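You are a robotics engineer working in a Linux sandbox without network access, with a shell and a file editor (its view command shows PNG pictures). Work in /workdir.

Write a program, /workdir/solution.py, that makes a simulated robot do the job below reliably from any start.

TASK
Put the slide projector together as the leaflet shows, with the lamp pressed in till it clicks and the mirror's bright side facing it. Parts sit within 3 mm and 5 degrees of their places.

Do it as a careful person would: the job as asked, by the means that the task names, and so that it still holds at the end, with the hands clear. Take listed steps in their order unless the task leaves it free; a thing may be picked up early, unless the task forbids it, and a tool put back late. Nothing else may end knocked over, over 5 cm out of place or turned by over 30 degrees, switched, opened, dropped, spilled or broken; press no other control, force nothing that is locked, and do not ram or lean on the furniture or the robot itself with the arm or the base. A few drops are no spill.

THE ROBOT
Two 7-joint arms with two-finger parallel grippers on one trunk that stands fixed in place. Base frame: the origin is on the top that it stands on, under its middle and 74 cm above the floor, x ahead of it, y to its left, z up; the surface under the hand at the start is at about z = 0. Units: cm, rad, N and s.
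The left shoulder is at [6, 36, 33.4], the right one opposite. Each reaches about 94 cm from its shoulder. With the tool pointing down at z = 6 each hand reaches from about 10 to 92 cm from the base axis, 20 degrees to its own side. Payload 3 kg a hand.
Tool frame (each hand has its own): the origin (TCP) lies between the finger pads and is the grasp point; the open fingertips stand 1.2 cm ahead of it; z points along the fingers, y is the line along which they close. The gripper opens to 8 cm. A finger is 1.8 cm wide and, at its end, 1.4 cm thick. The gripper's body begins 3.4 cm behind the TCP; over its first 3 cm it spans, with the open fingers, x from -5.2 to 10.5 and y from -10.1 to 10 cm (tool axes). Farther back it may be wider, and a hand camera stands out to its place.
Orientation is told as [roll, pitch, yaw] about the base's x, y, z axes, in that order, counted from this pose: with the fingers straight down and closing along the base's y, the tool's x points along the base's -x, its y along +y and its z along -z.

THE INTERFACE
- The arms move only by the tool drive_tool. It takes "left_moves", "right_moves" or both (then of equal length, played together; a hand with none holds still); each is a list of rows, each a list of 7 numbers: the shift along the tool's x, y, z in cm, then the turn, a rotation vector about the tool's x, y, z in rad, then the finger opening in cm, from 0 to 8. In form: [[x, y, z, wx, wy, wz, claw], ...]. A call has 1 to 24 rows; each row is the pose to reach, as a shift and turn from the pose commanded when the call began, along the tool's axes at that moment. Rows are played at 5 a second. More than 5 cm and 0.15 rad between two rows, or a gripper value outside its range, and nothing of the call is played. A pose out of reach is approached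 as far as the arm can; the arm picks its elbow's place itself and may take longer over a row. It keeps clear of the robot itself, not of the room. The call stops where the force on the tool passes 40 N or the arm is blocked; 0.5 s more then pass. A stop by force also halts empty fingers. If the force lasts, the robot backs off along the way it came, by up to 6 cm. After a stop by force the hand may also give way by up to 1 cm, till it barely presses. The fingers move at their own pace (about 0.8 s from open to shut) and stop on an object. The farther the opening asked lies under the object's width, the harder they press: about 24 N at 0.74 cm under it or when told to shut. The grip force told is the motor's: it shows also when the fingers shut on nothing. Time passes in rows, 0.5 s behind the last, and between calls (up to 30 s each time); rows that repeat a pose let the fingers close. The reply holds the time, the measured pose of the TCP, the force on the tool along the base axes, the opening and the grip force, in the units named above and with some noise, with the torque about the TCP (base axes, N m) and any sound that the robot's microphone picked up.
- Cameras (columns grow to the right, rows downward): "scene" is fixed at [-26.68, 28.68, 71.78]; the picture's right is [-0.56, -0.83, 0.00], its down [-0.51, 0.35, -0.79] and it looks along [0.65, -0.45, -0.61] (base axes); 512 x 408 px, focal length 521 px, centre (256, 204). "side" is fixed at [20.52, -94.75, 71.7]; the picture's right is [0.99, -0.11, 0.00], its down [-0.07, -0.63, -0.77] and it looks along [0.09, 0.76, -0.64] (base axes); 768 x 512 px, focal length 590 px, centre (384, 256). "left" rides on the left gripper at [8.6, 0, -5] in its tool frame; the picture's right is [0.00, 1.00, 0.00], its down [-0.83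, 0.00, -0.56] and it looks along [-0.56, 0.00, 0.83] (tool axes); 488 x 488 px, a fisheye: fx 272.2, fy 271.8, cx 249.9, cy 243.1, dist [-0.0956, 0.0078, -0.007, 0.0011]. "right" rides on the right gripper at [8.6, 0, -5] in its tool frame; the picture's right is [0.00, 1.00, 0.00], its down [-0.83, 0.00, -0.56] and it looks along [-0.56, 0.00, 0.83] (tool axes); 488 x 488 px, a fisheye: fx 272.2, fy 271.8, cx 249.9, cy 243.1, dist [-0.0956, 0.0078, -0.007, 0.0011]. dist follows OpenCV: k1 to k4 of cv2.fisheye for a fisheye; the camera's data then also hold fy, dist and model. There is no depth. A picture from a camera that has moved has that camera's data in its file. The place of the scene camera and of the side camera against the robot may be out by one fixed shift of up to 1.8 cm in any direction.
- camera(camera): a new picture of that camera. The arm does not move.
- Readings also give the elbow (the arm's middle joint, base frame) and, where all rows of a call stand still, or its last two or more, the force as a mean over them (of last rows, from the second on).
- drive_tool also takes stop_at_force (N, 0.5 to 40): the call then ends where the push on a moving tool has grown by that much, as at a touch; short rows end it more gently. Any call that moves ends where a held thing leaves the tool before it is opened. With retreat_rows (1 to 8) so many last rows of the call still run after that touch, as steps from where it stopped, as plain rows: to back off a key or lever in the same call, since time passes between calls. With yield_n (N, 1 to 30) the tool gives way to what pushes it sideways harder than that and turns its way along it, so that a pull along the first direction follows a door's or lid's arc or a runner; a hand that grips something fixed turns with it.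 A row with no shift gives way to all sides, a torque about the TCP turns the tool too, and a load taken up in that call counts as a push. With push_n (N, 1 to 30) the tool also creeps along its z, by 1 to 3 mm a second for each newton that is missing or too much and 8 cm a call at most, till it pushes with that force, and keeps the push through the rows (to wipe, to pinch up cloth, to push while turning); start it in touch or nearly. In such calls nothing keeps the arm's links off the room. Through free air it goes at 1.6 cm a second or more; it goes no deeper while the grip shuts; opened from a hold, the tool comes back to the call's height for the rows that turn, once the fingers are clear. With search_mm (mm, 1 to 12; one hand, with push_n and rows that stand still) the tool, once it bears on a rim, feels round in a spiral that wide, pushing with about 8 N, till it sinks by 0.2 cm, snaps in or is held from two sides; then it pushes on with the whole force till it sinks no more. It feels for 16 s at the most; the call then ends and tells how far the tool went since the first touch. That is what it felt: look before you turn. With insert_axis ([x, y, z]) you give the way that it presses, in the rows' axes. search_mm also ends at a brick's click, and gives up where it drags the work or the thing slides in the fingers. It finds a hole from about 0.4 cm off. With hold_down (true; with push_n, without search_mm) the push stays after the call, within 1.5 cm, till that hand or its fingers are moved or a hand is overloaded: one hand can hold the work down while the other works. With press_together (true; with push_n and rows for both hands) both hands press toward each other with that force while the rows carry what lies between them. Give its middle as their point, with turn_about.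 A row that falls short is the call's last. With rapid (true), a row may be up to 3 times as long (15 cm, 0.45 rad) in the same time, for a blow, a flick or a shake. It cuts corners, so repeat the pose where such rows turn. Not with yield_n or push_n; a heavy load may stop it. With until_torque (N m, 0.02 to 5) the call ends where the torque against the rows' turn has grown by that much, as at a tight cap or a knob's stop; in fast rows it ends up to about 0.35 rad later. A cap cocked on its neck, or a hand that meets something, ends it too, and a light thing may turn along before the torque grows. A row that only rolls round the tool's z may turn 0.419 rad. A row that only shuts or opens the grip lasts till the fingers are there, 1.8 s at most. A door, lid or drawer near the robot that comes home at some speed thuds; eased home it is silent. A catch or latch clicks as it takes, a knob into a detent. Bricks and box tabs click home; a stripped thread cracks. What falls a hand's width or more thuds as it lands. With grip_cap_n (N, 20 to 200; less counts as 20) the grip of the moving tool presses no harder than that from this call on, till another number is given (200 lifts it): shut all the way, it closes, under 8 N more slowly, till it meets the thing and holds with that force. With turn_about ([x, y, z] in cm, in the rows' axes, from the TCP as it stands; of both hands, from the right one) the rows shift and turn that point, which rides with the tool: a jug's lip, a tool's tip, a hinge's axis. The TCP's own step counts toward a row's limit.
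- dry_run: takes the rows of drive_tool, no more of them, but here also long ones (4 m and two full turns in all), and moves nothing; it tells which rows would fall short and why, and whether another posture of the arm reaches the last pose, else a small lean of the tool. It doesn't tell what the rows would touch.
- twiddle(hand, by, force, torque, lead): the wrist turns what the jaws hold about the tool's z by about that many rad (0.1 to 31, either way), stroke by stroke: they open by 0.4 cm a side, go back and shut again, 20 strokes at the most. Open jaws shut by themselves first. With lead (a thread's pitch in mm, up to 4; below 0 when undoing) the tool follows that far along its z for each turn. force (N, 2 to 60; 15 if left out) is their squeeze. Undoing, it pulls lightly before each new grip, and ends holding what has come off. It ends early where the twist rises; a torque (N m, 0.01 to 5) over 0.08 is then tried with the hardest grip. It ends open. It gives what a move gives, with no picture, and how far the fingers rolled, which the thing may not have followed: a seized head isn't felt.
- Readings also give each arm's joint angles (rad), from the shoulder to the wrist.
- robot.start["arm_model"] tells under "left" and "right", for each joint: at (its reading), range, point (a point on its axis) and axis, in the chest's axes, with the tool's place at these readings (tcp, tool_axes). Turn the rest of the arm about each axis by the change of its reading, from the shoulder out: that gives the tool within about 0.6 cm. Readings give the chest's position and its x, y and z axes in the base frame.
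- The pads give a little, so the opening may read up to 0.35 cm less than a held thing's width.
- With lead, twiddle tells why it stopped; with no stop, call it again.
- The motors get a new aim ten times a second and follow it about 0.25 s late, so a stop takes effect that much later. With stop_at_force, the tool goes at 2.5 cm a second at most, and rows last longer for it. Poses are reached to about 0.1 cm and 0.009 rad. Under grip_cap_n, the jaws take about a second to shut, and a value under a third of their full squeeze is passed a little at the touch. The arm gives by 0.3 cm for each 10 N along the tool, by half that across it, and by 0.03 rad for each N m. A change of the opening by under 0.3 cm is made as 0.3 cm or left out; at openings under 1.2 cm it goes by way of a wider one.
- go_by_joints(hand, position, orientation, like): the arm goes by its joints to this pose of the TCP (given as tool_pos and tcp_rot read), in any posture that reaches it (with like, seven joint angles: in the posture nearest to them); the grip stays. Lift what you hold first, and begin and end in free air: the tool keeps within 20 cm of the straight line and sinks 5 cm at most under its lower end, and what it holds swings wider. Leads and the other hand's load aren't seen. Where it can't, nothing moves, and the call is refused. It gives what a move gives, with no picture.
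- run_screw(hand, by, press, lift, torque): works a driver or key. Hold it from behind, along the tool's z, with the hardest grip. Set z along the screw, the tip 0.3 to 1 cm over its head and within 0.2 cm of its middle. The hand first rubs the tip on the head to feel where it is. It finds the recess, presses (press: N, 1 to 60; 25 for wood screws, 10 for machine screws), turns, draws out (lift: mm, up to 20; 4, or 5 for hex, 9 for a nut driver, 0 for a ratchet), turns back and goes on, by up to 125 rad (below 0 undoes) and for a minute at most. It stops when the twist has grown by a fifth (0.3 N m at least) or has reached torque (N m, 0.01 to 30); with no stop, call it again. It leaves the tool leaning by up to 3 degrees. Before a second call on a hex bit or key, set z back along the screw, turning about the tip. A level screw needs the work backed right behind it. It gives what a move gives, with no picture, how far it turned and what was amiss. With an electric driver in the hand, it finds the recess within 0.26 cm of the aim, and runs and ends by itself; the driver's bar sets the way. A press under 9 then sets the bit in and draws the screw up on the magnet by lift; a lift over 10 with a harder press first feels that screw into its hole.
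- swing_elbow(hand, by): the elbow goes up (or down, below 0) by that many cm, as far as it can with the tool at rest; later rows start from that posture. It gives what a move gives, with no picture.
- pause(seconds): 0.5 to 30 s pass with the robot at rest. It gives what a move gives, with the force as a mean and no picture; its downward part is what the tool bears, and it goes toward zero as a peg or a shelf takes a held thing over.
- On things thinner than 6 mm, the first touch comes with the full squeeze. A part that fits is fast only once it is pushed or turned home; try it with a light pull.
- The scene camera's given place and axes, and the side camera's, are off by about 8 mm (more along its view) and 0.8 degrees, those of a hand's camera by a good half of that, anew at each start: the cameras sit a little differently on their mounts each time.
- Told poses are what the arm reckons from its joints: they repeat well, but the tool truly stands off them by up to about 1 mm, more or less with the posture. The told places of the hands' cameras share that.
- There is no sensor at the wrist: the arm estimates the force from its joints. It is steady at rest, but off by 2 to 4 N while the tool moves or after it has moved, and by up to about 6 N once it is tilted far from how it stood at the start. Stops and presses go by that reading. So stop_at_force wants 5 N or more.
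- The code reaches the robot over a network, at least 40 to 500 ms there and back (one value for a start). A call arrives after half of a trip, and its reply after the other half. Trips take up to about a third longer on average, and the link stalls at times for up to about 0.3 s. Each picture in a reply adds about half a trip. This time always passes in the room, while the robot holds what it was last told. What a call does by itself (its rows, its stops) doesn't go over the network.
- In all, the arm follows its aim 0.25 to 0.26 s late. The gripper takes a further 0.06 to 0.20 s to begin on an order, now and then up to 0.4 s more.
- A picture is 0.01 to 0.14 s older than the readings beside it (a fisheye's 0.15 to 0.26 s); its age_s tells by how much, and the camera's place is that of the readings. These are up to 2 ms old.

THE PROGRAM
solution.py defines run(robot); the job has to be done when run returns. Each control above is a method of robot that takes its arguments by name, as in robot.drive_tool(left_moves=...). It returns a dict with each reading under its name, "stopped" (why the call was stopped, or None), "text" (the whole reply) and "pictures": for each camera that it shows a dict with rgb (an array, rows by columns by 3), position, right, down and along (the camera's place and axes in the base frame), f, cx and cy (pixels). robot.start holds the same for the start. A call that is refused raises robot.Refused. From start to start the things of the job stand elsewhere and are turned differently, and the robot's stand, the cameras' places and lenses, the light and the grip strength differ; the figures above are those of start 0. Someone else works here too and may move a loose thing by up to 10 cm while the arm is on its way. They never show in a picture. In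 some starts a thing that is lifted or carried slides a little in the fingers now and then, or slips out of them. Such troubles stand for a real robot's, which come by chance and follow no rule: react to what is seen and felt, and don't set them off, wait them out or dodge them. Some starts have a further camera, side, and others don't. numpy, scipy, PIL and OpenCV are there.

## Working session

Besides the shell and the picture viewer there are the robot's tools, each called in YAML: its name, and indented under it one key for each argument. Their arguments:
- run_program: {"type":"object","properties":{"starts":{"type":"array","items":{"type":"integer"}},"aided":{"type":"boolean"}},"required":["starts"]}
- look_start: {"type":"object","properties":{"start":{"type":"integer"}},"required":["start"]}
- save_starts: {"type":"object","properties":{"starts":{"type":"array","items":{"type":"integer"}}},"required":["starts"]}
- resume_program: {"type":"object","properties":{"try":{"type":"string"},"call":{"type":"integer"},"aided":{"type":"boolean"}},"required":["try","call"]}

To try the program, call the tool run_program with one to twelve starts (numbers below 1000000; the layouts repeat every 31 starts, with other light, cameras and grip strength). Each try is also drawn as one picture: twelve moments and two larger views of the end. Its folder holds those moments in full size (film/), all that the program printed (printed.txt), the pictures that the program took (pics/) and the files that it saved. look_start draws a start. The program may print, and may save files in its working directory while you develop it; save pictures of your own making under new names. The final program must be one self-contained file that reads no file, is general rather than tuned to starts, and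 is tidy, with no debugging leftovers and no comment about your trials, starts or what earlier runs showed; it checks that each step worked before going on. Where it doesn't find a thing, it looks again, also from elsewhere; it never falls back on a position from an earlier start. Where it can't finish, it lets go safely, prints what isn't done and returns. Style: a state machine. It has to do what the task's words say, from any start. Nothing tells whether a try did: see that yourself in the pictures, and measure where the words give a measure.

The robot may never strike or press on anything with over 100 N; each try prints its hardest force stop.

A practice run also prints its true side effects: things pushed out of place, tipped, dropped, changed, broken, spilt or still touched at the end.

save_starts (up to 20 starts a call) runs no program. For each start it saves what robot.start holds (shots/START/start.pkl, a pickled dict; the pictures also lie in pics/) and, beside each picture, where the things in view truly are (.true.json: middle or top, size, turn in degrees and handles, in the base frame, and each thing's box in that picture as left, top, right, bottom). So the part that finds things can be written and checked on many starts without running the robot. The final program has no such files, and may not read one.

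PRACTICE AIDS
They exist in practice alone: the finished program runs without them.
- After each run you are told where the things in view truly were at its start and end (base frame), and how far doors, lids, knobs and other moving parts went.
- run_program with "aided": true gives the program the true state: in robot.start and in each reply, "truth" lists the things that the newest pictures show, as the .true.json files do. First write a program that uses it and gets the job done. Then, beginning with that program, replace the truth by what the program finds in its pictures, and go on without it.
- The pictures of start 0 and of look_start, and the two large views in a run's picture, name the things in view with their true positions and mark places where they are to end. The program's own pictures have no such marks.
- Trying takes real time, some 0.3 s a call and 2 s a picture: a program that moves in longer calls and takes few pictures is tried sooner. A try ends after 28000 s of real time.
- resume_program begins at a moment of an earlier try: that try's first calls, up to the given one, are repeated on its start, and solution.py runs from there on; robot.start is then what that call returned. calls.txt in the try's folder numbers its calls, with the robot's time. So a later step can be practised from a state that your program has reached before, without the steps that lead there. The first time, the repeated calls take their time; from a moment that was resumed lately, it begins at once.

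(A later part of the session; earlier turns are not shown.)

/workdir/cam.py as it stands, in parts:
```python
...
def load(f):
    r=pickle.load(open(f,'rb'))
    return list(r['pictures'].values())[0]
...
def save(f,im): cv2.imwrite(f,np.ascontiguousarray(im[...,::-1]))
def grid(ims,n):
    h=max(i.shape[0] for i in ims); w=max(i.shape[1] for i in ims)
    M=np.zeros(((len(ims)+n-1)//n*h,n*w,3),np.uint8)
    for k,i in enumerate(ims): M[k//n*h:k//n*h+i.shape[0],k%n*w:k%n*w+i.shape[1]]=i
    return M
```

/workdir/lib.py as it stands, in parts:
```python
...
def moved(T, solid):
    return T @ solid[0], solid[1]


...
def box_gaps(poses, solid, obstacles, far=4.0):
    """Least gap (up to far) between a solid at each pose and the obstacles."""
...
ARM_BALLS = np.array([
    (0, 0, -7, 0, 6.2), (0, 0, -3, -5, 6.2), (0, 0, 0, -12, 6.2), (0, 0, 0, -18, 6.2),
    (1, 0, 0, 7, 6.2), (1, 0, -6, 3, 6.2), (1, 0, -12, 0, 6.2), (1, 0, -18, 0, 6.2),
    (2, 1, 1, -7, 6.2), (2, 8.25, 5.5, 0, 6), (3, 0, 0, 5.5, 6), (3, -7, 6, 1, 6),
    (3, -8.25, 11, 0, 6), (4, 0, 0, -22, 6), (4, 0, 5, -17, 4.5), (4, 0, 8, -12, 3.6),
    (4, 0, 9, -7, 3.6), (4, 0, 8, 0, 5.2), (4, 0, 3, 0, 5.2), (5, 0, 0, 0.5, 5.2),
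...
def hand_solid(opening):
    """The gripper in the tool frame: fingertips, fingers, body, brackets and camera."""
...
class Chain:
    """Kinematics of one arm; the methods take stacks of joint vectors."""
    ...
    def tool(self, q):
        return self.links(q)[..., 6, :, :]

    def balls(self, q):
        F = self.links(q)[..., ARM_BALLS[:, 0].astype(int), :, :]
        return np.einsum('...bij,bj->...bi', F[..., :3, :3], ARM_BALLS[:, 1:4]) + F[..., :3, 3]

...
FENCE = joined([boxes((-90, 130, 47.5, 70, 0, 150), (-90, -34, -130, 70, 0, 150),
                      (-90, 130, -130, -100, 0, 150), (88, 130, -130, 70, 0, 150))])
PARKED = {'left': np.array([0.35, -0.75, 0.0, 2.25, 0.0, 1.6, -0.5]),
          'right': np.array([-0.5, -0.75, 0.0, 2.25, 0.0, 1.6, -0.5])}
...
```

```bash
cd /workdir && cat > tp.py <<'E'
from lib import *
import pickle,sys
np.set_printoptions(precision=2,suppress=True,linewidth=200)
st=pickle.load(open('shots/0/start.pkl','rb'))
c=Chain('left',st)
for q in ([0.0,-0.6,0,2.3,0,1.6,-0.5],[0.1,-0.4,0,2.2,0,1.5,-0.5],[0.05,-0.5,0,2.2,0,1.5,-0.5],[-0.05,-0.7,0,2.3,0,1.5,-0.5],[0.0,-0.7,0,2.3,0,1.5,-0.785],[0.0,-0.7,0,2.3,0,1.5,0]):
    q=np.array(q);b=c.balls(q);T=c.tool(q); h=moved(T,hand_solid(8))
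    print(q,'maxy',(b[5:,1]+ARM_BALLS[5:,4]).max(),'minx',(b[:,0]-ARM_BALLS[:,4]).min(),T[:3,3],T[:3,2],T[:3,0],box_gaps(T[None],hand_solid(8),FENCE))
for s in range(31):
    st=pickle.load(open(f'shots/{s}/start.pkl','rb'))
    q=np.array(st['left_joint angles']);b=c.balls(q); print(s,(b[5:,1]+ARM_BALLS[5:,4]).max().round(1),np.array(st['left_tool_pos']),np.array(st['right_tool_pos']),q,list(st['pictures']))
E
python3 tp.py; cat ls_true.py; python3 ls_true.py | head -80
```

```text
[ 0.  -0.6  0.   2.3  0.   1.6 -0.5] maxy 49.199999999999996 minx -13.254869230608191 [39.54 36.   45.54] [-0.16 -0.   -0.99] [-0.87  0.48  0.14] [1.01]
[ 0.1 -0.4  0.   2.2  0.   1.5 -0.5] maxy 47.94242546508152 minx -8.70553972461136 [45.8  32.01 43.2 ] [-0.16  0.02 -0.99] [-0.81  0.56  0.14] [4.]
[ 0.05 -0.5   0.    2.2   0.    1.5  -0.5 ] maxy 47.88845120967427 minx -11.042664003938473 [44.77 34.06 47.14] [-0.06  0.   -1.  ] [-0.85  0.52  0.05] [3.09]
[-0.05 -0.7   0.    2.3   0.    1.5  -0.5 ] maxy 50.418349699543455 minx -15.304042374399536 [40.2  37.71 49.69] [ 0.04  0.   -1.  ] [-0.9   0.44 -0.04] [-0.77]
[ 0.   -0.7   0.    2.3   0.    1.5  -0.79] maxy 49.199999999999996 minx -15.272912918762714 [40.24 36.   49.69] [ 0.04 -0.   -1.  ] [-0.71  0.71 -0.03] [1.76]
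[ 0.  -0.7  0.   2.3  0.   1.5  0. ] maxy 49.199999999999996 minx -15.272912918762714 [40.24 36.   49.69] [ 0.04 -0.   -1.  ] [-1.   -0.   -0.04] [1.3]
0 44.1 [51.95  0.51 26.25] [ 45.87 -38.    31.69] [ 0.6   0.17  0.06  2.04 -0.01  0.94  0.67] ['scene', 'right', 'left', 'side']
1 44.5 [54.47 12.7  26.29] [ 50.67 -24.01  33.48] [ 0.58  0.05 -0.14  2.19  0.01  0.9   0.44] ['scene', 'right', 'left', 'side']
2 43.6 [52.85 -2.49 25.55] [ 69.45 -35.99  25.51] [ 0.67  0.25  0.02  1.94 -0.01  0.95  0.69] ['scene', 'right', 'left', 'side']
3 43.8 [55.27 -1.39 24.85] [ 43.8  -39.24  33.38] [ 0.57  0.29  0.08  1.9  -0.03  0.95  0.67] ['scene', 'right', 'left', 'side']
4 44.8 [66.21 18.06 31.61] [ 50.29 -25.56  25.61] [ 0.22  0.26  0.08  1.77 -0.02  1.11  0.3 ] ['scene', 'right', 'left', 'side']
5 44.7 [55.57  6.54 35.67] [ 36.66 -39.36  33.09] [ 0.45  0.07  0.09  1.92 -0.01  1.15  0.54] ['scene', 'right', 'left', 'side']
6 46.3 [52.07 26.54 26.76] [ 48.27 -18.19  31.77] [ 0.12 -0.15  0.08  2.42  0.02  0.87  0.19] ['scene', 'right', 'left', 'side']
7 44.5 [63.18  9.69 31.53] [ 55.32 -30.95  28.87] [ 0.36  0.26  0.08  1.77 -0.02  1.11  0.45] ['scene', 'right', 'left', 'side']
8 45.0 [61.06 17.99 33.38] [ 48.44 -31.51  28.36] [ 0.22  0.09  0.1   1.95 -0.01  1.1   0.32] ['scene', 'right', 'left', 'side']
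9 43.3 [55.58 -6.43 29.74] [ 43.57 -52.69  35.66] [ 0.66  0.35  0.06  1.69 -0.02  1.1   0.72] ['scene', 'right', 'left', 'side']
10 43.6 [55.75 -4.91 33.15] [ 43.48 -53.7   32.33] [ 0.63  0.29  0.07  1.68 -0.02  1.17  0.7 ] ['scene', 'right', 'left', 'side']
11 44.5 [55.82  4.47 31.81] [ 36.69 -46.01  29.03] [ 0.48  0.14  0.09  1.93 -0.01  1.07  0.57] ['scene', 'right', 'left', 'side']
12 45.1 [63.21 24.1  29.59] [ 55.47 -36.67  30.14] [ 0.13  0.14  0.08  1.98 -0.01  1.01  0.21] ['scene', 'right', 'left', 'side']
13 44.7 [55.47  7.59 31.45] [ 48.33 -36.64  25.88] [ 0.46  0.08  0.06  2.01 -0.01  1.05  0.53] ['scene', 'right', 'left', 'side']
14 44.8 [56.41 11.33 26.64] [ 42.75 -33.64  25.79] [ 0.36  0.11  0.1   2.11 -0.01  0.92  0.46] ['scene', 'right', 'left', 'side']
15 43.5 [55.74 -4.88 28.48] [ 41.13 -46.63  35.7 ] [ 0.62  0.33  0.08  1.75 -0.03  1.06  0.71] ['scene', 'right', 'left', 'side']
16 44.9 [55.09 12.6  28.64] [ 46.73 -30.74  28.79] [ 0.37  0.04  0.07  2.15 -0.    0.96  0.45] ['scene', 'right', 'left', 'side']
17 46.6 [60.7  30.23 34.38] [ 58.27 -28.3   27.3 ] [ 0.06 -0.    0.05  2.04  0.    1.1   0.1 ] ['scene', 'right', 'left', 'side']
18 45.1 [61.77 22.67 35.29] [ 45.7  -32.28  30.38] [ 0.16  0.06  0.08  1.94 -0.01  1.14  0.24] ['scene', 'right', 'left', 'side']
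19 45.0 [54.53 14.08 27.45] [ 51.58 -36.06  27.65] [ 0.35  0.02  0.08  2.2  -0.    0.92  0.42] ['scene', 'right', 'left', 'side']
20 43.9 [64.85  2.9  27.47] [ 41.3  -51.64  33.64] [ 0.43  0.44  0.1   1.61 -0.05  1.09  0.54] ['scene', 'right', 'left', 'side']
21 44.8 [63.68 19.01 25.83] [ 59.87 -31.73  27.55] [ 0.21  0.23  0.08  1.96 -0.02  0.95  0.3 ] ['scene', 'right', 'left', 'side']
22 44.2 [59.53  5.66 25.86] [ 47.21 -28.55  29.04] [ 0.44  0.27  0.09  1.9  -0.03  0.97  0.54] ['scene', 'right', 'left', 'side']
23 45.3 [52.36 19.77 28.55] [ 59.38 -28.86  32.18] [ 0.25 -0.11  0.09  2.33  0.01  0.93  0.33] ['scene', 'right', 'left', 'side']
24 46.0 [48.76 20.55 32.74] [ 52.06 -29.16  28.02] [ 0.17 -0.28  0.16  2.39  0.05  1.02  0.31] ['scene', 'right', 'left', 'side']
25 44.5 [55.82  4.4  33.08] [ 35.36 -43.8   33.32] [ 0.49  0.13  0.07  1.91 -0.01  1.1   0.57] ['scene', 'right', 'left', 'side']
26 43.8 [48.23 -4.88 26.52] [ 43.94 -50.8   33.35] [ 0.7   0.19  0.08  2.   -0.02  0.95  0.78] ['scene', 'right', 'left', 'side']
27 43.4 [57.09 -5.45 28.63] [ 37.07 -40.73  29.82] [ 0.61  0.37  0.09  1.68 -0.04  1.09  0.7 ] ['scene', 'right', 'left', 'side']
28 44.8 [61.48 13.88 34.06] [ 51.4  -22.    27.06] [ 0.3   0.14  0.09  1.87 -0.02  1.13  0.38] ['scene', 'right', 'left', 'side']
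29 44.7 [66.21 12.82 35.52] [ 58.97 -30.03  26.67] [ 0.26  0.29  0.13  1.63 -0.04  1.23  0.39] ['scene', 'right', 'left', 'side']
30 44.7 [55.66  6.48 35.24] [ 48.77 -31.26  33.58] [ 0.46  0.07  0.08  1.92 -0.01  1.15  0.54] ['scene', 'right', 'left', 'side']
import json,glob,pickle,sys
odd=set()
for s in range(40):
    th={}
    d=pickle.load(open(f'shots/{s}/start.pkl','rb'))
    for f in sorted(glob.glob(f'shots/{s}/pics/*.true.json')):
        for t in json.load(open(f))['things']:
            if 'size' not in t: odd.add(str(t)); continue
            th[(t['name'],tuple(t['centre']))]=t
    g=lambda n:[(t['centre'],int(t['yaw']),t['tilt']) for k,t in th.items() if k[0]==n]
    f=lambda n:' '.join('%5.1f %5.1f %3.1f y%4d t%2d'%(*c,y,t) for c,y,t in g(n)) or ' '*25
    f2=lambda n:' '.join('%5.1f %5.1f y%4d'%(*c[:2],y) for c,y,t in g(n)) or ' '*17
    print('%2d'%s,'S' if 'side' in d['pictures'] else '-','bed',f2('projector bed'),'|gb',f2('projector glass board'),'|hb',f2('projector hood board'),'|lf',f2('projector leaflet'),'|lamp',f('projector lamp'),'|bar',f('lens barrel'),'|hood',f('lamp hood'))
print(list(odd)[:5])
for s in range(40):
    d=pickle.load(open(f'shots/{s}/start.pkl','rb'))
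    p=d['pictures']
    print(s,d['left_tool_pos'],d['left_tcp_rot'],d['right_tool_pos'],p['scene']['position'],p['left']['f'],p['left']['cx'],p['left']['cy'],p['left']['rgb'].shape,p['right']['f'], p['left'].get('model'))
 0 S bed  28.7 -20.0 y -90 |gb  25.9   7.7 y -85 |hb  28.6 -47.5 y -91 |lf  55.5 -21.5 y -91 |lamp  43.3   9.4 1.3 y-129 t90 |bar  34.7 -40.3 2.9 y   0 t 1 |hood  39.7 -53.9 5.8 y-161 t 0
 1 S bed  33.7 -15.0 y -90 |gb  32.9  13.2 y -88 |hb  31.2 -44.2 y -92 |lf  60.4 -14.3 y -92 |lamp  17.5   7.2 2.0 y-176 t72 |bar  26.9 -36.5 2.9 y 102 t 1 |hood  42.0 -50.5 5.8 y 169 t 0
 2 S bed  33.7 -25.0 y -90 |gb  31.2   2.8 y -88 |hb                   |lf  60.0 -26.9 y -90 |lamp  17.0  23.6 1.3 y -72 t90 |bar  19.2 -32.3 2.1 y  46 t 1 |hood  41.4 -65.9 5.8 y -60 t 0
 3 S bed  33.7 -25.0 y -90 |gb  33.7   2.5 y -90 |hb  33.4 -53.8 y -93 |lf  61.6 -23.2 y -90 |lamp  30.1  13.4 1.3 y 101 t90 |bar  20.4 -35.9 2.1 y-121 t 1 |hood  49.3 -53.9 5.8 y 168 t 5
 4 S bed  33.7 -15.0 y -90 |gb                   |hb  32.6 -44.7 y -86 |lf  60.2 -15.0 y -90 |lamp  52.1   7.9 1.3 y -69 t90 |bar  17.2 -50.8 2.7 y-177 t10 |hood  38.5 -40.4 5.9 y 171 t 0
 5 S bed  33.7 -25.0 y -90 |gb  33.0   2.2 y -88 |hb  31.2 -54.0 y -91 |lf  61.2 -25.0 y -90 |lamp  25.6  12.0 1.6 y 128 t97 |bar  20.5 -58.4 2.9 y 119 t 1 |hood  46.5 -57.2 5.8 y-168 t 5
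 6 S bed  33.7 -15.0 y -90 |gb  33.7  12.5 y -90 |hb                   |lf  60.2 -15.0 y -90 |lamp  13.0   9.6 1.3 y -48 t90 |bar  33.0 -53.7 2.9 y-156 t 1 |hood  15.2 -16.6 5.1 y  71 t 0
 7 S bed  33.7 -15.0 y -90 |gb  33.7  12.5 y -90 |hb  31.5 -47.0 y -97 |lf  60.1 -14.8 y -91 |lamp  48.3  25.2 1.3 y 100 t90 |bar  44.2 -25.7 2.1 y  90 t 1 |hood  44.9 -54.0 5.8 y -15 t 0
 8 S bed  33.7 -15.0 y -90 |gb  33.1  12.5 y -88 |hb  33.5 -47.0 y -88 |lf  61.0 -15.7 y -90 |lamp  42.7  26.4 1.3 y 171 t90 |bar  16.1 -20.7 2.1 y-172 t 1 |hood  39.6 -49.6 5.9 y -54 t 0
 9 S bed                   |gb  23.7   2.5 y -90 |hb  21.9 -54.6 y -84 |lf  51.3 -23.1 y -90 |lamp  35.0  -9.1 1.3 y  20 t90 |bar   9.3 -21.5 2.2 y 104 t59 |hood  29.7 -61.9 5.8 y  54 t 0
10 S bed  33.7 -25.0 y -90 |gb  33.7   2.5 y -90 |hb  33.1 -56.8 y -85 |lf  60.2 -25.0 y -90 |lamp  17.5 -13.3 1.3 y  59 t90 |bar  45.2 -35.9 2.1 y  96 t 1 |hood  36.7 -63.2 5.8 y  50 t 0
11 S bed  33.7 -25.0 y -90 |gb  33.7   2.5 y -90 |hb  31.0 -57.1 y -87 |lf  60.7 -23.4 y -88 |lamp  36.1  17.2 1.3 y  64 t90 |bar  17.6 -61.4 2.9 y  -6 t 1 |hood  42.2 -63.7 5.8 y-102 t 0
12 S bed  33.7 -15.0 y -90 |gb  33.7  12.5 y -90 |hb  32.4 -46.6 y -80 |lf  60.8 -15.0 y -90 |lamp  43.4  22.5 1.7 y  53 t78 |bar  23.2 -38.9 2.9 y 170 t 1 |hood  45.5 -47.8 5.8 y 177 t 0
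13 S bed  33.7 -20.0 y -90 |gb  33.0   8.2 y -88 |hb  31.6 -52.4 y -90 |lf  60.1 -20.5 y -89 |lamp  44.7   8.6 2.1 y -26 t90 |bar  27.1 -46.7 2.9 y -31 t 1 |hood  44.6 -50.2 5.8 y 171 t 0
14 S bed  33.7 -20.0 y -90 |gb  31.3   8.2 y -96 |hb  33.3 -49.7 y -92 |lf  60.8 -21.8 y -88 |lamp  46.3 -12.9 1.3 y-160 t90 |bar  19.1 -28.3 2.1 y  96 t 1 |hood  27.1 -47.5 5.9 y  71 t 0
15 S bed  23.7 -25.0 y -90 |gb  23.7   2.5 y -90 |hb  23.4 -54.7 y -87 |lf  51.2 -23.8 y -89 |lamp  33.2  -9.5 1.3 y -67 t90 |bar  34.9 -28.7 2.1 y-166 t 1 |hood  30.5 -60.8 5.8 y -69 t 0
16 S bed  33.7 -15.0 y -90 |gb  33.7  12.5 y -90 |hb  33.4 -45.5 y -87 |lf  60.2 -15.0 y -90 |lamp  19.3   1.2 1.3 y -67 t90 |bar  21.4 -21.9 2.1 y -84 t 1 |hood  45.4 -51.2 5.8 y -50 t 0
17 S bed  33.7 -15.0 y -90 |gb                   |hb  31.7 -47.3 y -85 |lf  61.1 -17.9 y -92 |lamp  38.1  25.3 1.3 y   5 t90 |bar  45.1 -28.9 2.1 y-162 t 1 |hood  18.0 -19.1 5.1 y  96 t 0
18 S bed  33.7 -15.0 y -90 |gb                   |hb  32.1 -44.5 y -87 |lf  60.2 -15.4 y -88 |lamp  30.3   5.7 2.1 y 175 t90 |bar  19.5 -28.8 2.1 y-167 t 1 |hood  35.2 -49.4 5.8 y 105 t 0
19 S bed  33.7 -15.0 y -90 |gb  32.3  12.2 y -96 |hb  30.9 -47.3 y -96 |lf  59.9 -12.5 y -91 |lamp  46.6  -7.2 1.3 y   5 t90 |bar  27.0 -54.0 2.9 y -52 t 1 |hood  36.9 -48.0 5.9 y -96 t 0
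20 S bed  33.7 -25.0 y -90 |gb  32.2   2.7 y -96 |hb  33.5 -53.0 y -87 |lf  61.3 -26.6 y -89 |lamp  15.6  17.4 1.3 y -70 t90 |bar  18.7 -18.0 2.1 y  28 t 1 |hood  32.3 -64.2 5.7 y   4 t12
21 S bed  33.7 -15.0 y -90 |gb  33.7  12.5 y -90 |hb  31.7 -46.8 y-100 |lf  60.2 -15.6 y -90 |lamp  20.8 -14.6 1.3 y-160 t90 |bar  44.6 -44.1 2.9 y  60 t 1 |hood  41.5 -56.1 5.8 y-175 t 0
22 S bed  33.7 -20.0 y -90 |gb  31.6   8.4 y-100 |hb  31.4 -52.1 y -96 |lf  60.8 -19.1 y -92 |lamp  24.2  -9.5 1.3 y-122 t90 |bar  19.3 -44.9 2.9 y  70 t 1 |hood  41.2 -51.2 5.8 y-174 t 0
23 S bed  33.7 -15.0 y -90 |gb  33.7  12.5 y -90 |hb  31.9 -43.9 y -87 |lf  60.4 -16.2 y -89 |lamp  42.2 -10.2 1.3 y 114 t90 |bar  20.2 -25.2 2.1 y  19 t 1 |hood  46.3 -47.0 5.8 y -14 t 0
24 S bed  33.7 -15.0 y -90 |gb  32.4  12.9 y -95 |hb  33.5 -43.3 y -89 |lf  60.2 -15.0 y -90 |lamp  23.4  14.0 2.1 y -24 t90 |bar  23.8 -48.6 2.9 y -99 t 1 |hood  45.0 -44.5 5.8 y-157 t 0
25 S bed  33.7 -25.0 y -90 |gb  31.9   2.2 y -92 |hb  30.9 -55.4 y -81 |lf  60.8 -26.1 y -88 |lamp  18.4  14.9 1.3 y 126 t90 |bar  16.7 -47.4 2.6 y -68 t15 |hood  42.2 -58.5 5.8 y -76 t 0
26 S bed  33.7 -25.0 y -90 |gb  33.0   2.9 y -93 |hb  32.4 -52.7 y -90 |lf  61.6 -24.4 y -90 |lamp  19.4  10.7 2.1 y-134 t90 |bar  23.3 -44.9 2.9 y -10 t 1 |hood  23.0 -62.2 5.7 y-169 t 6
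27 S bed  33.7 -25.0 y -90 |gb  32.1   2.9 y -93 |hb  31.2 -56.0 y-101 |lf  60.2 -25.0 y -90 |lamp  46.2 -21.1 1.3 y  -2 t90 |bar  17.6 -44.7 2.7 y 122 t10 |hood  20.9 -61.0 5.8 y  -7 t 0
28 S bed  33.7 -15.0 y -90 |gb  32.2  13.1 y -89 |hb  33.1 -43.6 y -85 |lf  60.5 -16.4 y -90 |lamp  43.6  -9.1 1.3 y -15 t90 |bar  23.7 -52.5 2.9 y 105 t 1 |hood  42.8 -45.1 5.8 y   1 t 0
29 S bed  33.7 -15.0 y -90 |gb                   |hb  31.8 -47.0 y -94 |lf  60.9 -17.7 y -91 |lamp  40.6  23.6 1.4 y 159 t84 |bar  16.6 -24.3 2.1 y -51 t 1 |hood  39.4 -56.0 5.8 y -64 t 0
30 S bed  33.7 -20.0 y -90 |gb  32.1   8.2 y -97 |hb  32.0 -50.9 y -88 |lf  60.6 -22.7 y -88 |lamp  32.5  -3.0 1.3 y -89 t90 |bar  23.6 -42.9 2.9 y 132 t 1 |hood  38.3 -52.9 5.9 y-132 t 0
31 S bed  28.7 -20.0 y -90 |gb                   |hb  28.6 -47.5 y -91 |lf  55.5 -21.5 y -91 |lamp  43.3   9.4 1.3 y-129 t90 |bar  34.7 -40.3 2.9 y   0 t 1 |hood  39.7 -53.9 5.8 y-161 t 0
32 S bed  33.7 -15.0 y -90 |gb  32.9  13.2 y -88 |hb  31.2 -44.2 y -92 |lf  60.4 -14.3 y -92 |lamp  17.5   7.2 2.0 y-176 t72 |bar  26.9 -36.5 2.9 y 102 t 1 |hood  42.0 -50.5 5.8 y 169 t 0
33 S bed  33.7 -25.0 y -90 |gb                   |hb                   |lf  60.1 -26.9 y -90 |lamp  17.0  23.6 1.3 y -72 t90 |bar  19.2 -32.3 2.1 y  46 t 1 |hood  41.4 -65.9 5.8 y -60 t 0
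34 S bed  33.7 -25.0 y -90 |gb  33.7   2.5 y -90 |hb  33.4 -53.8 y -93 |lf  61.6 -23.2 y -90 |lamp  30.1  13.4 1.3 y 101 t90 |bar  20.4 -35.9 2.1 y-121 t 1 |hood  49.3 -53.9 5.8 y 168 t 5
35 S bed                   |gb  33.7  12.5 y -90 |hb  32.6 -44.7 y -86 |lf  60.2 -15.0 y -90 |lamp  52.1   7.9 1.3 y -69 t90 |bar  17.2 -50.8 2.7 y-177 t10 |hood  38.5 -40.4 5.9 y 171 t 0
36 S bed  33.7 -25.0 y -90 |gb  33.0   2.2 y -88 |hb  31.1 -54.0 y -91 |lf  61.2 -25.0 y -90 |lamp  25.6  12.0 1.6 y 127 t97 |bar  20.5 -58.4 2.9 y 119 t 1 |hood  46.5 -57.2 5.8 y-168 t 5
37 S bed  33.7 -15.0 y -90 |gb  33.7  12.5 y -90 |hb                   |lf  60.2 -15.0 y -90 |lamp  13.0   9.6 1.3 y -48 t90 |bar  33.0 -53.7 2.9 y-156 t 1 |hood  15.2 -16.6 5.1 y  71 t 0
38 S bed  33.7 -15.0 y -90 |gb  33.7  12.5 y -90 |hb  31.5 -47.0 y -97 |lf  60.1 -14.8 y -91 |lamp  48.3  25.2 1.3 y 100 t90 |bar  44.2 -25.7 2.1 y  90 t 1 |hood  44.9 -54.0 5.8 y -15 t 0
39 S bed  33.7 -15.0 y -90 |gb  33.1  12.5 y -88 |hb  33.5 -47.0 y -88 |lf  61.0 -15.7 y -90 |lamp  42.7  26.4 1.3 y 170 t90 |bar  16.1 -20.7 2.1 y-172 t 1 |hood  39.6 -49.6 5.9 y -54 t 0
["{'name': 'record player platter', 'centre': [98.5, 26.0, 12.7], 'moves': 'turns', 'axis': [0.0, 0.0, -1.0], 'pivot': [98.5, 26.0, 12.1], 'now': -0.0, 'shut_open': [0.0, 360.0], 'box': [315, 325, 435, 404]}", "{'name': 'record player platter', 'centre': [98.5, 36.0, 12.7], 'moves': 'turns', 'axis': [0.0, 0.0, -1.0], 'pivot': [98.5, 36.0, 12.1], 'now': -0.0, 'shut_open': [0.0, 360.0], 'box': [452, 327, 499, 368]}", "{'name': 'record player platter', 'centre': [98.5, 36.0, 12.7], 'moves': 'turns', 'axis': [0.0, 0.0, -1.0], 'pivot': [98.5, 36.0, 12.1], 'now': -0.0, 'shut_open': [0.0, 360.0], 'box': [432, 109, 490, 143]}", "{'name': 'record player platter', 'centre':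 [98.5, 36.0, 12.7], 'moves': 'turns', 'axis': [0.0, 0.0, -1.0], 'pivot': [98.5, 36.0, 12.1], 'now': -0.0, 'shut_open': [0.0, 360.0], 'box': [355, 58, 395, 90]}", "{'name': 'record player platter', 'centre': [98.5, 36.0, 12.7], 'moves': 'turns', 'axis': [0.0, 0.0, -1.0], 'pivot': [98.5, 36.0, 12.1], 'now': -0.0, 'shut_open': [0.0, 360.0], 'box': [347, 35, 374, 61]}"]
0 [51.95, 0.51, 26.25] [0.0, 0.0, 0.0] [45.87, -38.0, 31.69] [-26.68  28.68  71.78] 272.2 249.9 243.1 (488, 488, 3) 272.2 fisheye
1 [54.47, 12.7, 26.29] [0.0, 0.002, 0.002] [50.67, -24.01, 33.48] [15.84 51.99 64.7 ] 272.2 249.9 243.1 (488, 488, 3) 272.2 fisheye
2 [52.85, -2.49, 25.55] [0.0, 0.0, 0.0] [69.45, -35.99, 25.51] [-9.64 19.97 94.21] 272.2 249.9 243.1 (488, 488, 3) 272.2 fisheye
3 [55.27, -1.39, 24.85] [0.0, 0.0, 0.0] [43.8, -39.24, 33.38] [  9.94 -92.54  58.26] 272.2 249.9 243.1 (488, 488, 3) 272.2 fisheye
4 [66.21, 18.06, 31.61] [0.0, 0.0, 0.0] [50.29, -25.56, 25.61] [  -5.89 -114.78   91.8 ] 272.2 249.9 243.1 (488, 488, 3) 272.2 fisheye
5 [55.57, 6.54, 35.67] [0.0, -0.002, 0.0] [36.66, -39.36, 33.09] [ 96.28 -54.49  61.24] 272.2 249.9 243.1 (488, 488, 3) 272.2 fisheye
6 [52.07, 26.54, 26.76] [0.0, 0.0, -0.002] [48.27, -18.19, 31.77] [-21.7   26.03  94.81] 272.2 249.9 243.1 (488, 488, 3) 272.2 fisheye
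7 [63.18, 9.69, 31.53] [0.0, 0.0, 0.0] [55.32, -30.95, 28.87] [  0.26 -76.84  81.89] 272.2 249.9 243.1 (488, 488, 3) 272.2 fisheye
8 [61.06, 17.99, 33.38] [0.0, 0.0, 0.0] [48.44, -31.51, 28.36] [-15.44  35.02  80.67] 272.2 249.9 243.1 (488, 488, 3) 272.2 fisheye
9 [55.58, -6.43, 29.74] [0.0, 0.0, 0.0] [43.57, -52.69, 35.66] [ 86.32 -62.72  71.54] 272.2 249.9 243.1 (488, 488, 3) 272.2 fisheye
10 [55.75, -4.91, 33.15] [0.0, 0.0, 0.0] [43.48, -53.7, 32.33] [-10.81  17.34  78.76] 272.2 249.9 243.1 (488, 488, 3) 272.2 fisheye
11 [55.82, 4.47, 31.81] [0.0, 0.0, 0.0] [36.69, -46.01, 29.03] [ 77.49 -79.53  76.38] 272.2 249.9 243.1 (488, 488, 3) 272.2 fisheye
12 [63.21, 24.1, 29.59] [0.0, -0.002, 0.0] [55.47, -36.67, 30.14] [-8.22 -1.91 87.13] 272.2 249.9 243.1 (488, 488, 3) 272.2 fisheye
13 [55.47, 7.59, 31.45] [0.0, 0.0, 0.0] [48.33, -36.64, 25.88] [-8.96 17.43 84.76] 272.2 249.9 243.1 (488, 488, 3) 272.2 fisheye
14 [56.41, 11.33, 26.64] [0.0, 0.0, -0.001] [42.75, -33.64, 25.79] [-13.06  26.38  80.09] 272.2 249.9 243.1 (488, 488, 3) 272.2 fisheye
15 [55.74, -4.88, 28.48] [0.0, 0.0, -0.002] [41.13, -46.63, 35.7] [-11.97  15.81  83.8 ] 272.2 249.9 243.1 (488, 488, 3) 272.2 fisheye
16 [55.09, 12.6, 28.64] [0.0, -0.002, -0.002] [46.73, -30.74, 28.79] [-12.67  16.27  86.63] 272.2 249.9 243.1 (488, 488, 3) 272.2 fisheye
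17 [60.7, 30.23, 34.38] [0.0, 0.0, 0.0] [58.27, -28.3, 27.3] [ 10.35 -74.75  71.11] 272.2 249.9 243.1 (488, 488, 3) 272.2 fisheye
18 [61.77, 22.67, 35.29] [0.0, -0.002, -0.002] [45.7, -32.28, 30.38] [ -4.47 -82.53  81.05] 272.2 249.9 243.1 (488, 488, 3) 272.2 fisheye
19 [54.53, 14.08, 27.45] [0.0, 0.0, -0.004] [51.58, -36.06, 27.65] [ 16.68 -96.83  61.49] 272.2 249.9 243.1 (488, 488, 3) 272.2 fisheye
20 [64.85, 2.9, 27.47] [0.0, 0.0, 0.0] [41.3, -51.64, 33.64] [-5.12 27.83 85.05] 272.2 249.9 243.1 (488, 488, 3) 272.2 fisheye
21 [63.68, 19.01, 25.83] [0.0, 0.0, 0.0] [59.87, -31.73, 27.55] [  0.14 -86.73  77.26] 272.2 249.9 243.1 (488, 488, 3) 272.2 fisheye
22 [59.53, 5.66, 25.86] [0.002, 0.0, 0.0] [47.21, -28.55, 29.04] [-8.93 -3.58 87.05] 272.2 249.9 243.1 (488, 488, 3) 272.2 fisheye
23 [52.36, 19.77, 28.55] [0.0, 0.0, 0.0] [59.38, -28.86, 32.18] [ 7.85 53.82 63.75] 272.2 249.9 243.1 (488, 488, 3) 272.2 fisheye
24 [48.76, 20.55, 32.74] [-0.002, -0.007, 0.002] [52.06, -29.16, 28.02] [ 74.32 -47.21  84.83] 272.2 249.9 243.1 (488, 488, 3) 272.2 fisheye
25 [55.82, 4.4, 33.08] [0.0, 0.0, 0.0] [35.36, -43.8, 33.32] [ 66.93 -76.14  78.39] 272.2 249.9 243.1 (488, 488, 3) 272.2 fisheye
26 [48.23, -4.88, 26.52] [0.0, 0.0, 0.0] [43.94, -50.8, 33.35] [   7.3  -101.34   60.18] 272.2 249.9 243.1 (488, 488, 3) 272.2 fisheye
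27 [57.09, -5.45, 28.63] [0.0, 0.0, 0.0] [37.07, -40.73, 29.82] [  97.01 -107.4    81.52] 272.2 249.9 243.1 (488, 488, 3) 272.2 fisheye
28 [61.48, 13.88, 34.06] [0.0, -0.005, -0.007] [51.4, -22.0, 27.06] [ 17.33 -88.85  75.44] 272.2 249.9 243.1 (488, 488, 3) 272.2 fisheye
29 [66.21, 12.82, 35.52] [0.0, 0.0, -0.004] [58.97, -30.03, 26.67] [-8.62 -3.08 87.11] 272.2 249.9 243.1 (488, 488, 3) 272.2 fisheye
30 [55.66, 6.48, 35.24] [0.0, 0.0, 0.0] [48.77, -31.26, 33.58] [-14.14  20.7   81.88] 272.2 249.9 243.1 (488, 488, 3) 272.2 fisheye
31 [59.42, 1.71, 35.2] [0.002, 0.0, 0.0] [42.05, -33.62, 31.13] [  8.31 -80.15  82.64] 272.2 249.9 243.1 (488, 488, 3) 272.2 fisheye
32 [58.72, 14.02, 32.94] [0.0, 0.0, 0.0] [58.96, -28.36, 26.27] [  3.78 -87.07  68.93] 272.2 249.9 243.1 (488, 488, 3) 272.2 fisheye
33 [62.91, -3.64, 32.0] [0.0, 0.0, -0.002] [69.45, -36.01, 24.08] [  62.29 -103.11   68.44] 272.2 249.9 243.1 (488, 488, 3) 272.2 fisheye
34 [55.46, 7.42, 29.0] [0.002, 0.002, -0.002] [42.64, -39.97, 29.93] [  3.48 -82.53  69.69] 272.2 249.9 243.1 (488, 488, 3) 272.2 fisheye
35 [61.06, 19.43, 33.91] [0.0, 0.0, 0.0] [56.75, -36.54, 34.71] [  5.64 -87.46  72.58] 272.2 249.9 243.1 (488, 488, 3) 272.2 fisheye
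36 [48.42, -3.41, 35.1] [0.0, -0.002, -0.002] [45.62, -50.76, 35.37] [  -5.42 -114.87   89.43] 272.2 249.9 243.1 (488, 488, 3) 272.2 fisheye
37 [50.19, 19.37, 29.89] [-0.002, -0.002, 0.0] [55.88, -23.14, 33.93] [ 19.48 -95.01  69.08] 272.2 249.9 243.1 (488, 488, 3) 272.2 fisheye
38 [64.29, 13.32, 30.18] [0.0, 0.0, 0.0] [46.43, -24.79, 31.36] [  1.3  -85.37  72.19] 272.2 249.9 243.1 (488, 488, 3) 272.2 fisheye
```

```bash
cd /workdir && cat > tp.py <<'E'
from lib import *
import pickle,sys
np.set_printoptions(precision=2,suppress=True,linewidth=200)
st=pickle.load(open('shots/0/start.pkl','rb'))
c=Chain('left',st)
for q in ([0.2,-0.25,0,2.05,0,1.35,-0.3],[0.15,-0.25,0,2.05,0,1.35,0],[0.2,-0.2,0.1,1.9,0,1.45,0],[0.15,-0.3,0.15,2.0,0,1.45,0],[0.1,-0.4,0.2,2.1,0,1.45,0]):
    q=np.array(q);b=c.balls(q);T=c.tool(q); h=moved(T,hand_solid(8))
    print(q,'maxy',(b[5:,1]+ARM_BALLS[5:,4]).max(),'minx',(b[:,0]-ARM_BALLS[:,4]).min(),T[:3,3],T[:3,2],T[:3,0],box_gaps(T[None],hand_solid(8),FENCE))
E
python3 tp.py
```

```text
[ 0.2  -0.25  0.    2.05  0.    1.35 -0.3 ] maxy 47.355487320227724 minx -5.006551839428592 [53.12 26.45 44.6 ] [-0.01  0.   -1.  ] [-0.88  0.48  0.01] [4.]
[ 0.15 -0.25  0.    2.05  0.    1.35  0.  ] maxy 47.41200521644044 minx -5.1003259230383335 [53.54 28.82 44.6 ] [-0.01  0.   -1.  ] [-0.99  0.15  0.01] [4.]
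[ 0.2  -0.2   0.1   1.9   0.    1.45  0.  ] maxy 46.098227835995914 minx -3.7503777501163906 [53.33 21.15 48.42] [-0.    0.02 -1.  ] [-0.96  0.29  0.01] [4.]
[ 0.15 -0.3   0.15  2.    0.    1.45  0.  ] maxy 46.27175933086269 minx -6.177573984460948 [50.2  21.96 48.33] [ 0.    0.05 -1.  ] [-0.96  0.29  0.01] [4.]
[ 0.1  -0.4   0.2   2.1   0.    1.45  0.  ] maxy 46.11715238244547 minx -8.563559358307074 [47.13 22.81 47.83] [ 0.01  0.08 -1.  ] [-0.96  0.28  0.02] [4.]
```

```bash
cd /workdir && sed -i "s/np.array(\[0.35, -0.75, 0.0, 2.25, 0.0, 1.6, -0.5\])/np.array([0.1, -0.45, 0.25, 2.1, 0.0, 1.45, 0.0])/" src/30_arm.py && cat > mk.sh <<'E'
#!/bin/bash
cd /workdir; cat src/*.py > lib.py; if [ -n "$1" ]; then cat lib.py $1 > solution.py; else cp lib.py solution.py; fi
E
chmod +x mk.sh; ./mk.sh exp4.py; python3 -c "import solution"
```

```text
(no output)
```

run_program:
  starts: [2]
  aided: true

```text
start 2: the program ran to its end; ended at 91 s after 65 calls; force stops 0; side effects: none; picture: runs/006_start2/film.png
truly, at the start (base frame, cm): lamp mirror middle [40.0, 7.2, 4.3], turned -88.0 degrees; condenser lens middle [40.3, -0.8, 4.3], turned -88.0 degrees; heat filter middle [31.0, 6.8, 4.3], turned -88.0 degrees; condenser lens middle [31.3, -1.1, 4.3], turned -88.0 degrees; slide carrier middle [22.3, -1.5, 4.3], turned -88.0 degrees; lens barrel middle [19.2, -32.3, 2.1], turned 46.0 degrees; lamp hood middle [41.4, -65.9, 5.8], turned -60.0 degrees; projector lamp middle [17.0, 23.6, 1.3], turned -72.0 degrees; projector leaflet middle [60.0, -26.9, 13.3], turned -90.0 degrees; projector glass board middle [31.2, 2.8, 1.1], turned -88.0 degrees; projector bed middle [33.7, -25.0, 2.9], turned -90.0 degrees
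truly, at the end (base frame, cm): lamp mirror middle [40.0, 7.2, 4.3], turned -88.0 degrees; condenser lens middle [40.3, -0.8, 4.3], turned -88.0 degrees; heat filter middle [31.0, 6.8, 4.3], turned -88.0 degrees; condenser lens middle [31.3, -1.1, 4.3], turned -88.0 degrees; slide carrier middle [22.3, -1.5, 4.3], turned -88.0 degrees; lens barrel middle [19.2, -32.3, 2.1], turned 46.0 degrees; lamp hood middle [41.4, -65.9, 5.8], turned -60.0 degrees; projector lamp middle [17.0, 23.6, 1.3], turned -72.0 degrees; projector glass board middle [31.2, 2.8, 1.1], turned -88.0 degrees; projector bed middle [33.7, -25.0, 2.9], turned -90.0 degrees; projector leaflet middle [60.0, -26.9, 13.3], turned -90.0 degrees
] 12.0
right survey (np.float64(1.0216069432881878), 0, 0.3) [-0.195 -0.302  0.063  2.429 -0.639  1.285 -1.531] [-0.028  0.001  0.027 -0.004  0.008 -0.002 -0.01 ] 19.0
right survey (np.float64(0.9092902558837267), 0, 0.3) [ 0.347 -0.119  0.154  2.196 -0.368  1.607 -1.077] [-0.019  0.001  0.018  0.     0.002 -0.    -0.   ] 22.4
right bed (np.float64(0.6798612668988525), 0, 0.15) [ 0.415 -0.038  0.246  2.611 -0.421  1.098 -0.661] [-0.269  0.     0.273 -0.     0.006 -0.003 -0.001] 25.5
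right bed (np.float64(4.985674008669967), 1.27, 0.1) [-0.613 -0.852  1.346  2.794 -2.412 -0.407  0.36 ] [-0.001 -0.038 -0.016  0.016  0.079 -0.017 -0.09 ] 31.5
right bed (np.float64(1.54988633820146), -1.2, 0.15) [-0.349  0.065  0.63   2.48   0.045  1.215 -0.155] [-0.135  0.003  0.135  0.002 -0.007 -0.001  0.006] 39.3
right hood (np.float64(0.09718948530012234), -1.4013698451873942, 0.1) [-0.595  0.347  0.058  1.967 -0.326  1.37  -0.583] [-0.008  0.001  0.006 -0.003  0.002  0.002 -0.006] 42.8
right hood (np.float64(0.27496510582662737), -0.0013698451873942474, 0.1) [-0.564 -0.065  0.068  2.611 -1.059  0.658 -1.21 ] [-0.094 -0.     0.095  0.001 -0.003 -0.002  0.006] 46.2
right barrel (np.float64(3.4413149672994328), -0.42671031911792984, 0.1) [ 1.522 -0.768 -1.096  2.983 -0.778  1.426  0.073] [-0.046  0.062  0.061  0.009  0.043 -0.053 -0.044] 54.0
TROUBLE the right arm refuses a move: it found no way there; nothing moved
left bed (np.float64(0.9584491879265594), -1.57, 0) [0.824 0.866 0.202 1.227 0.333 1.417 0.874] [-0.006  0.002  0.01  -0.001 -0.011 -0.001  0.008] 66.3
left bed (np.float64(0.996821744132443), 0, 0.15) [0.967 0.415 0.127 2.077 1.122 0.374 1.686] [-0.039 -0.001  0.042  0.004 -0.016 -0.014  0.014] 70.2
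no view left [ 33.7 -25.    2.9] [(-3.0, 0.15), (-3.0, 0), (-3.0, -0.2), (-2.7, 0.1), (-3.3, 0.1), (-3.0, -0.4)]
left lamp (np.float64(6.245095974445531), -3.0451559897858456, 0) [ 0.445 -0.426  0.789  2.962  0.103  1.065 -0.452] [ 0.02   0.012 -0.027 -0.001 -0.02   0.001  0.014] 75.5
left lamp (np.float64(5.419129398787178), 2.9948440102141545, 0) [ 0.237 -0.84   1.314  2.981  0.559  1.166 -0.948] [ 0.02   0.057 -0.04   0.005 -0.055 -0.03   0.046] 80.3
left plates (np.float64(0.47322227996799204), -1.57, 0) [0.625 0.229 0.056 2.147 0.365 1.272 0.49 ] [-0.032  0.003  0.033 -0.001 -0.008  0.001  0.012] 85.7
left plates (np.float64(0.502214855884071), -0.6, 0.3) [ 0.59   0.169 -0.01   2.283  0.67   1.108  1.21 ] [-0.048 -0.002  0.049  0.001 -0.009 -0.003  0.01 ] 89.2
```

```bash
cd /workdir && head -12 runs/006_start2/printed.txt; cat > sheet.py <<'E'
import sys,glob,pickle
from cam import *
d=sys.argv[1]; fs=sorted(glob.glob(d+'/v*.pkl'))
if len(sys.argv)>2: fs=[f for f in fs if any(k in f.split('/')[-1] for k in sys.argv[2:])]
ims=[]
for f in fs:
    r=pickle.load(open(f,'rb')); im=r['pic']['rgb'].copy(); cv2.putText(im,f.split('/')[-1][:-4],(5,18),0,.6,(255,255,0),2); ims.append(im)
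save('view/sheet.png',grid(ims,4))
E
python3 sheet.py runs/006_start2
```

```text
left survey (np.float64(1.3672977498803403), -0.3, 0.3) [-0.096 -0.185  0.208  2.281  0.564  1.478  1.29 ] [ 0.006 -0.003 -0.005  0.003 -0.001 -0.002  0.007] 8.4
left survey (np.float64(0.9406759947722902), -0.3, 0.3) [0.415 0.065 0.176 2.039 0.689 1.229 1.651] [-0.165  0.003  0.167 -0.002 -0.011  0.001  0.007] 12.0
right survey (np.float64(1.0216069432881878), 0, 0.3) [-0.195 -0.302  0.063  2.429 -0.639  1.285 -1.531] [-0.028  0.001  0.027 -0.004  0.008 -0.002 -0.01 ] 19.0
right survey (np.float64(0.9092902558837267), 0, 0.3) [ 0.347 -0.119  0.154  2.196 -0.368  1.607 -1.077] [-0.019  0.001  0.018  0.     0.002 -0.    -0.   ] 22.4
right bed (np.float64(0.6798612668988525), 0, 0.15) [ 0.415 -0.038  0.246  2.611 -0.421  1.098 -0.661] [-0.269  0.     0.273 -0.     0.006 -0.003 -0.001] 25.5
right bed (np.float64(4.985674008669967), 1.27, 0.1) [-0.613 -0.852  1.346  2.794 -2.412 -0.407  0.36 ] [-0.001 -0.038 -0.016  0.016  0.079 -0.017 -0.09 ] 31.5
right bed (np.float64(1.54988633820146), -1.2, 0.15) [-0.349  0.065  0.63   2.48   0.045  1.215 -0.155] [-0.135  0.003  0.135  0.002 -0.007 -0.001  0.006] 39.3
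right hood (np.float64(0.09718948530012234), -1.4013698451873942, 0.1) [-0.595  0.347  0.058  1.967 -0.326  1.37  -0.583] [-0.008  0.001  0.006 -0.003  0.002  0.002 -0.006] 42.8
right hood (np.float64(0.27496510582662737), -0.0013698451873942474, 0.1) [-0.564 -0.065  0.068  2.611 -1.059  0.658 -1.21 ] [-0.094 -0.     0.095  0.001 -0.003 -0.002  0.006] 46.2
right barrel (np.float64(3.4413149672994328), -0.42671031911792984, 0.1) [ 1.522 -0.768 -1.096  2.983 -0.778  1.426  0.073] [-0.046  0.062  0.061  0.009  0.043 -0.053 -0.044] 54.0
TROUBLE the right arm refuses a move: it found no way there; nothing moved
left bed (np.float64(0.9584491879265594), -1.57, 0) [0.824 0.866 0.202 1.227 0.333 1.417 0.874] [-0.006  0.002  0.01  -0.001 -0.011 -0.001  0.008] 66.3
```

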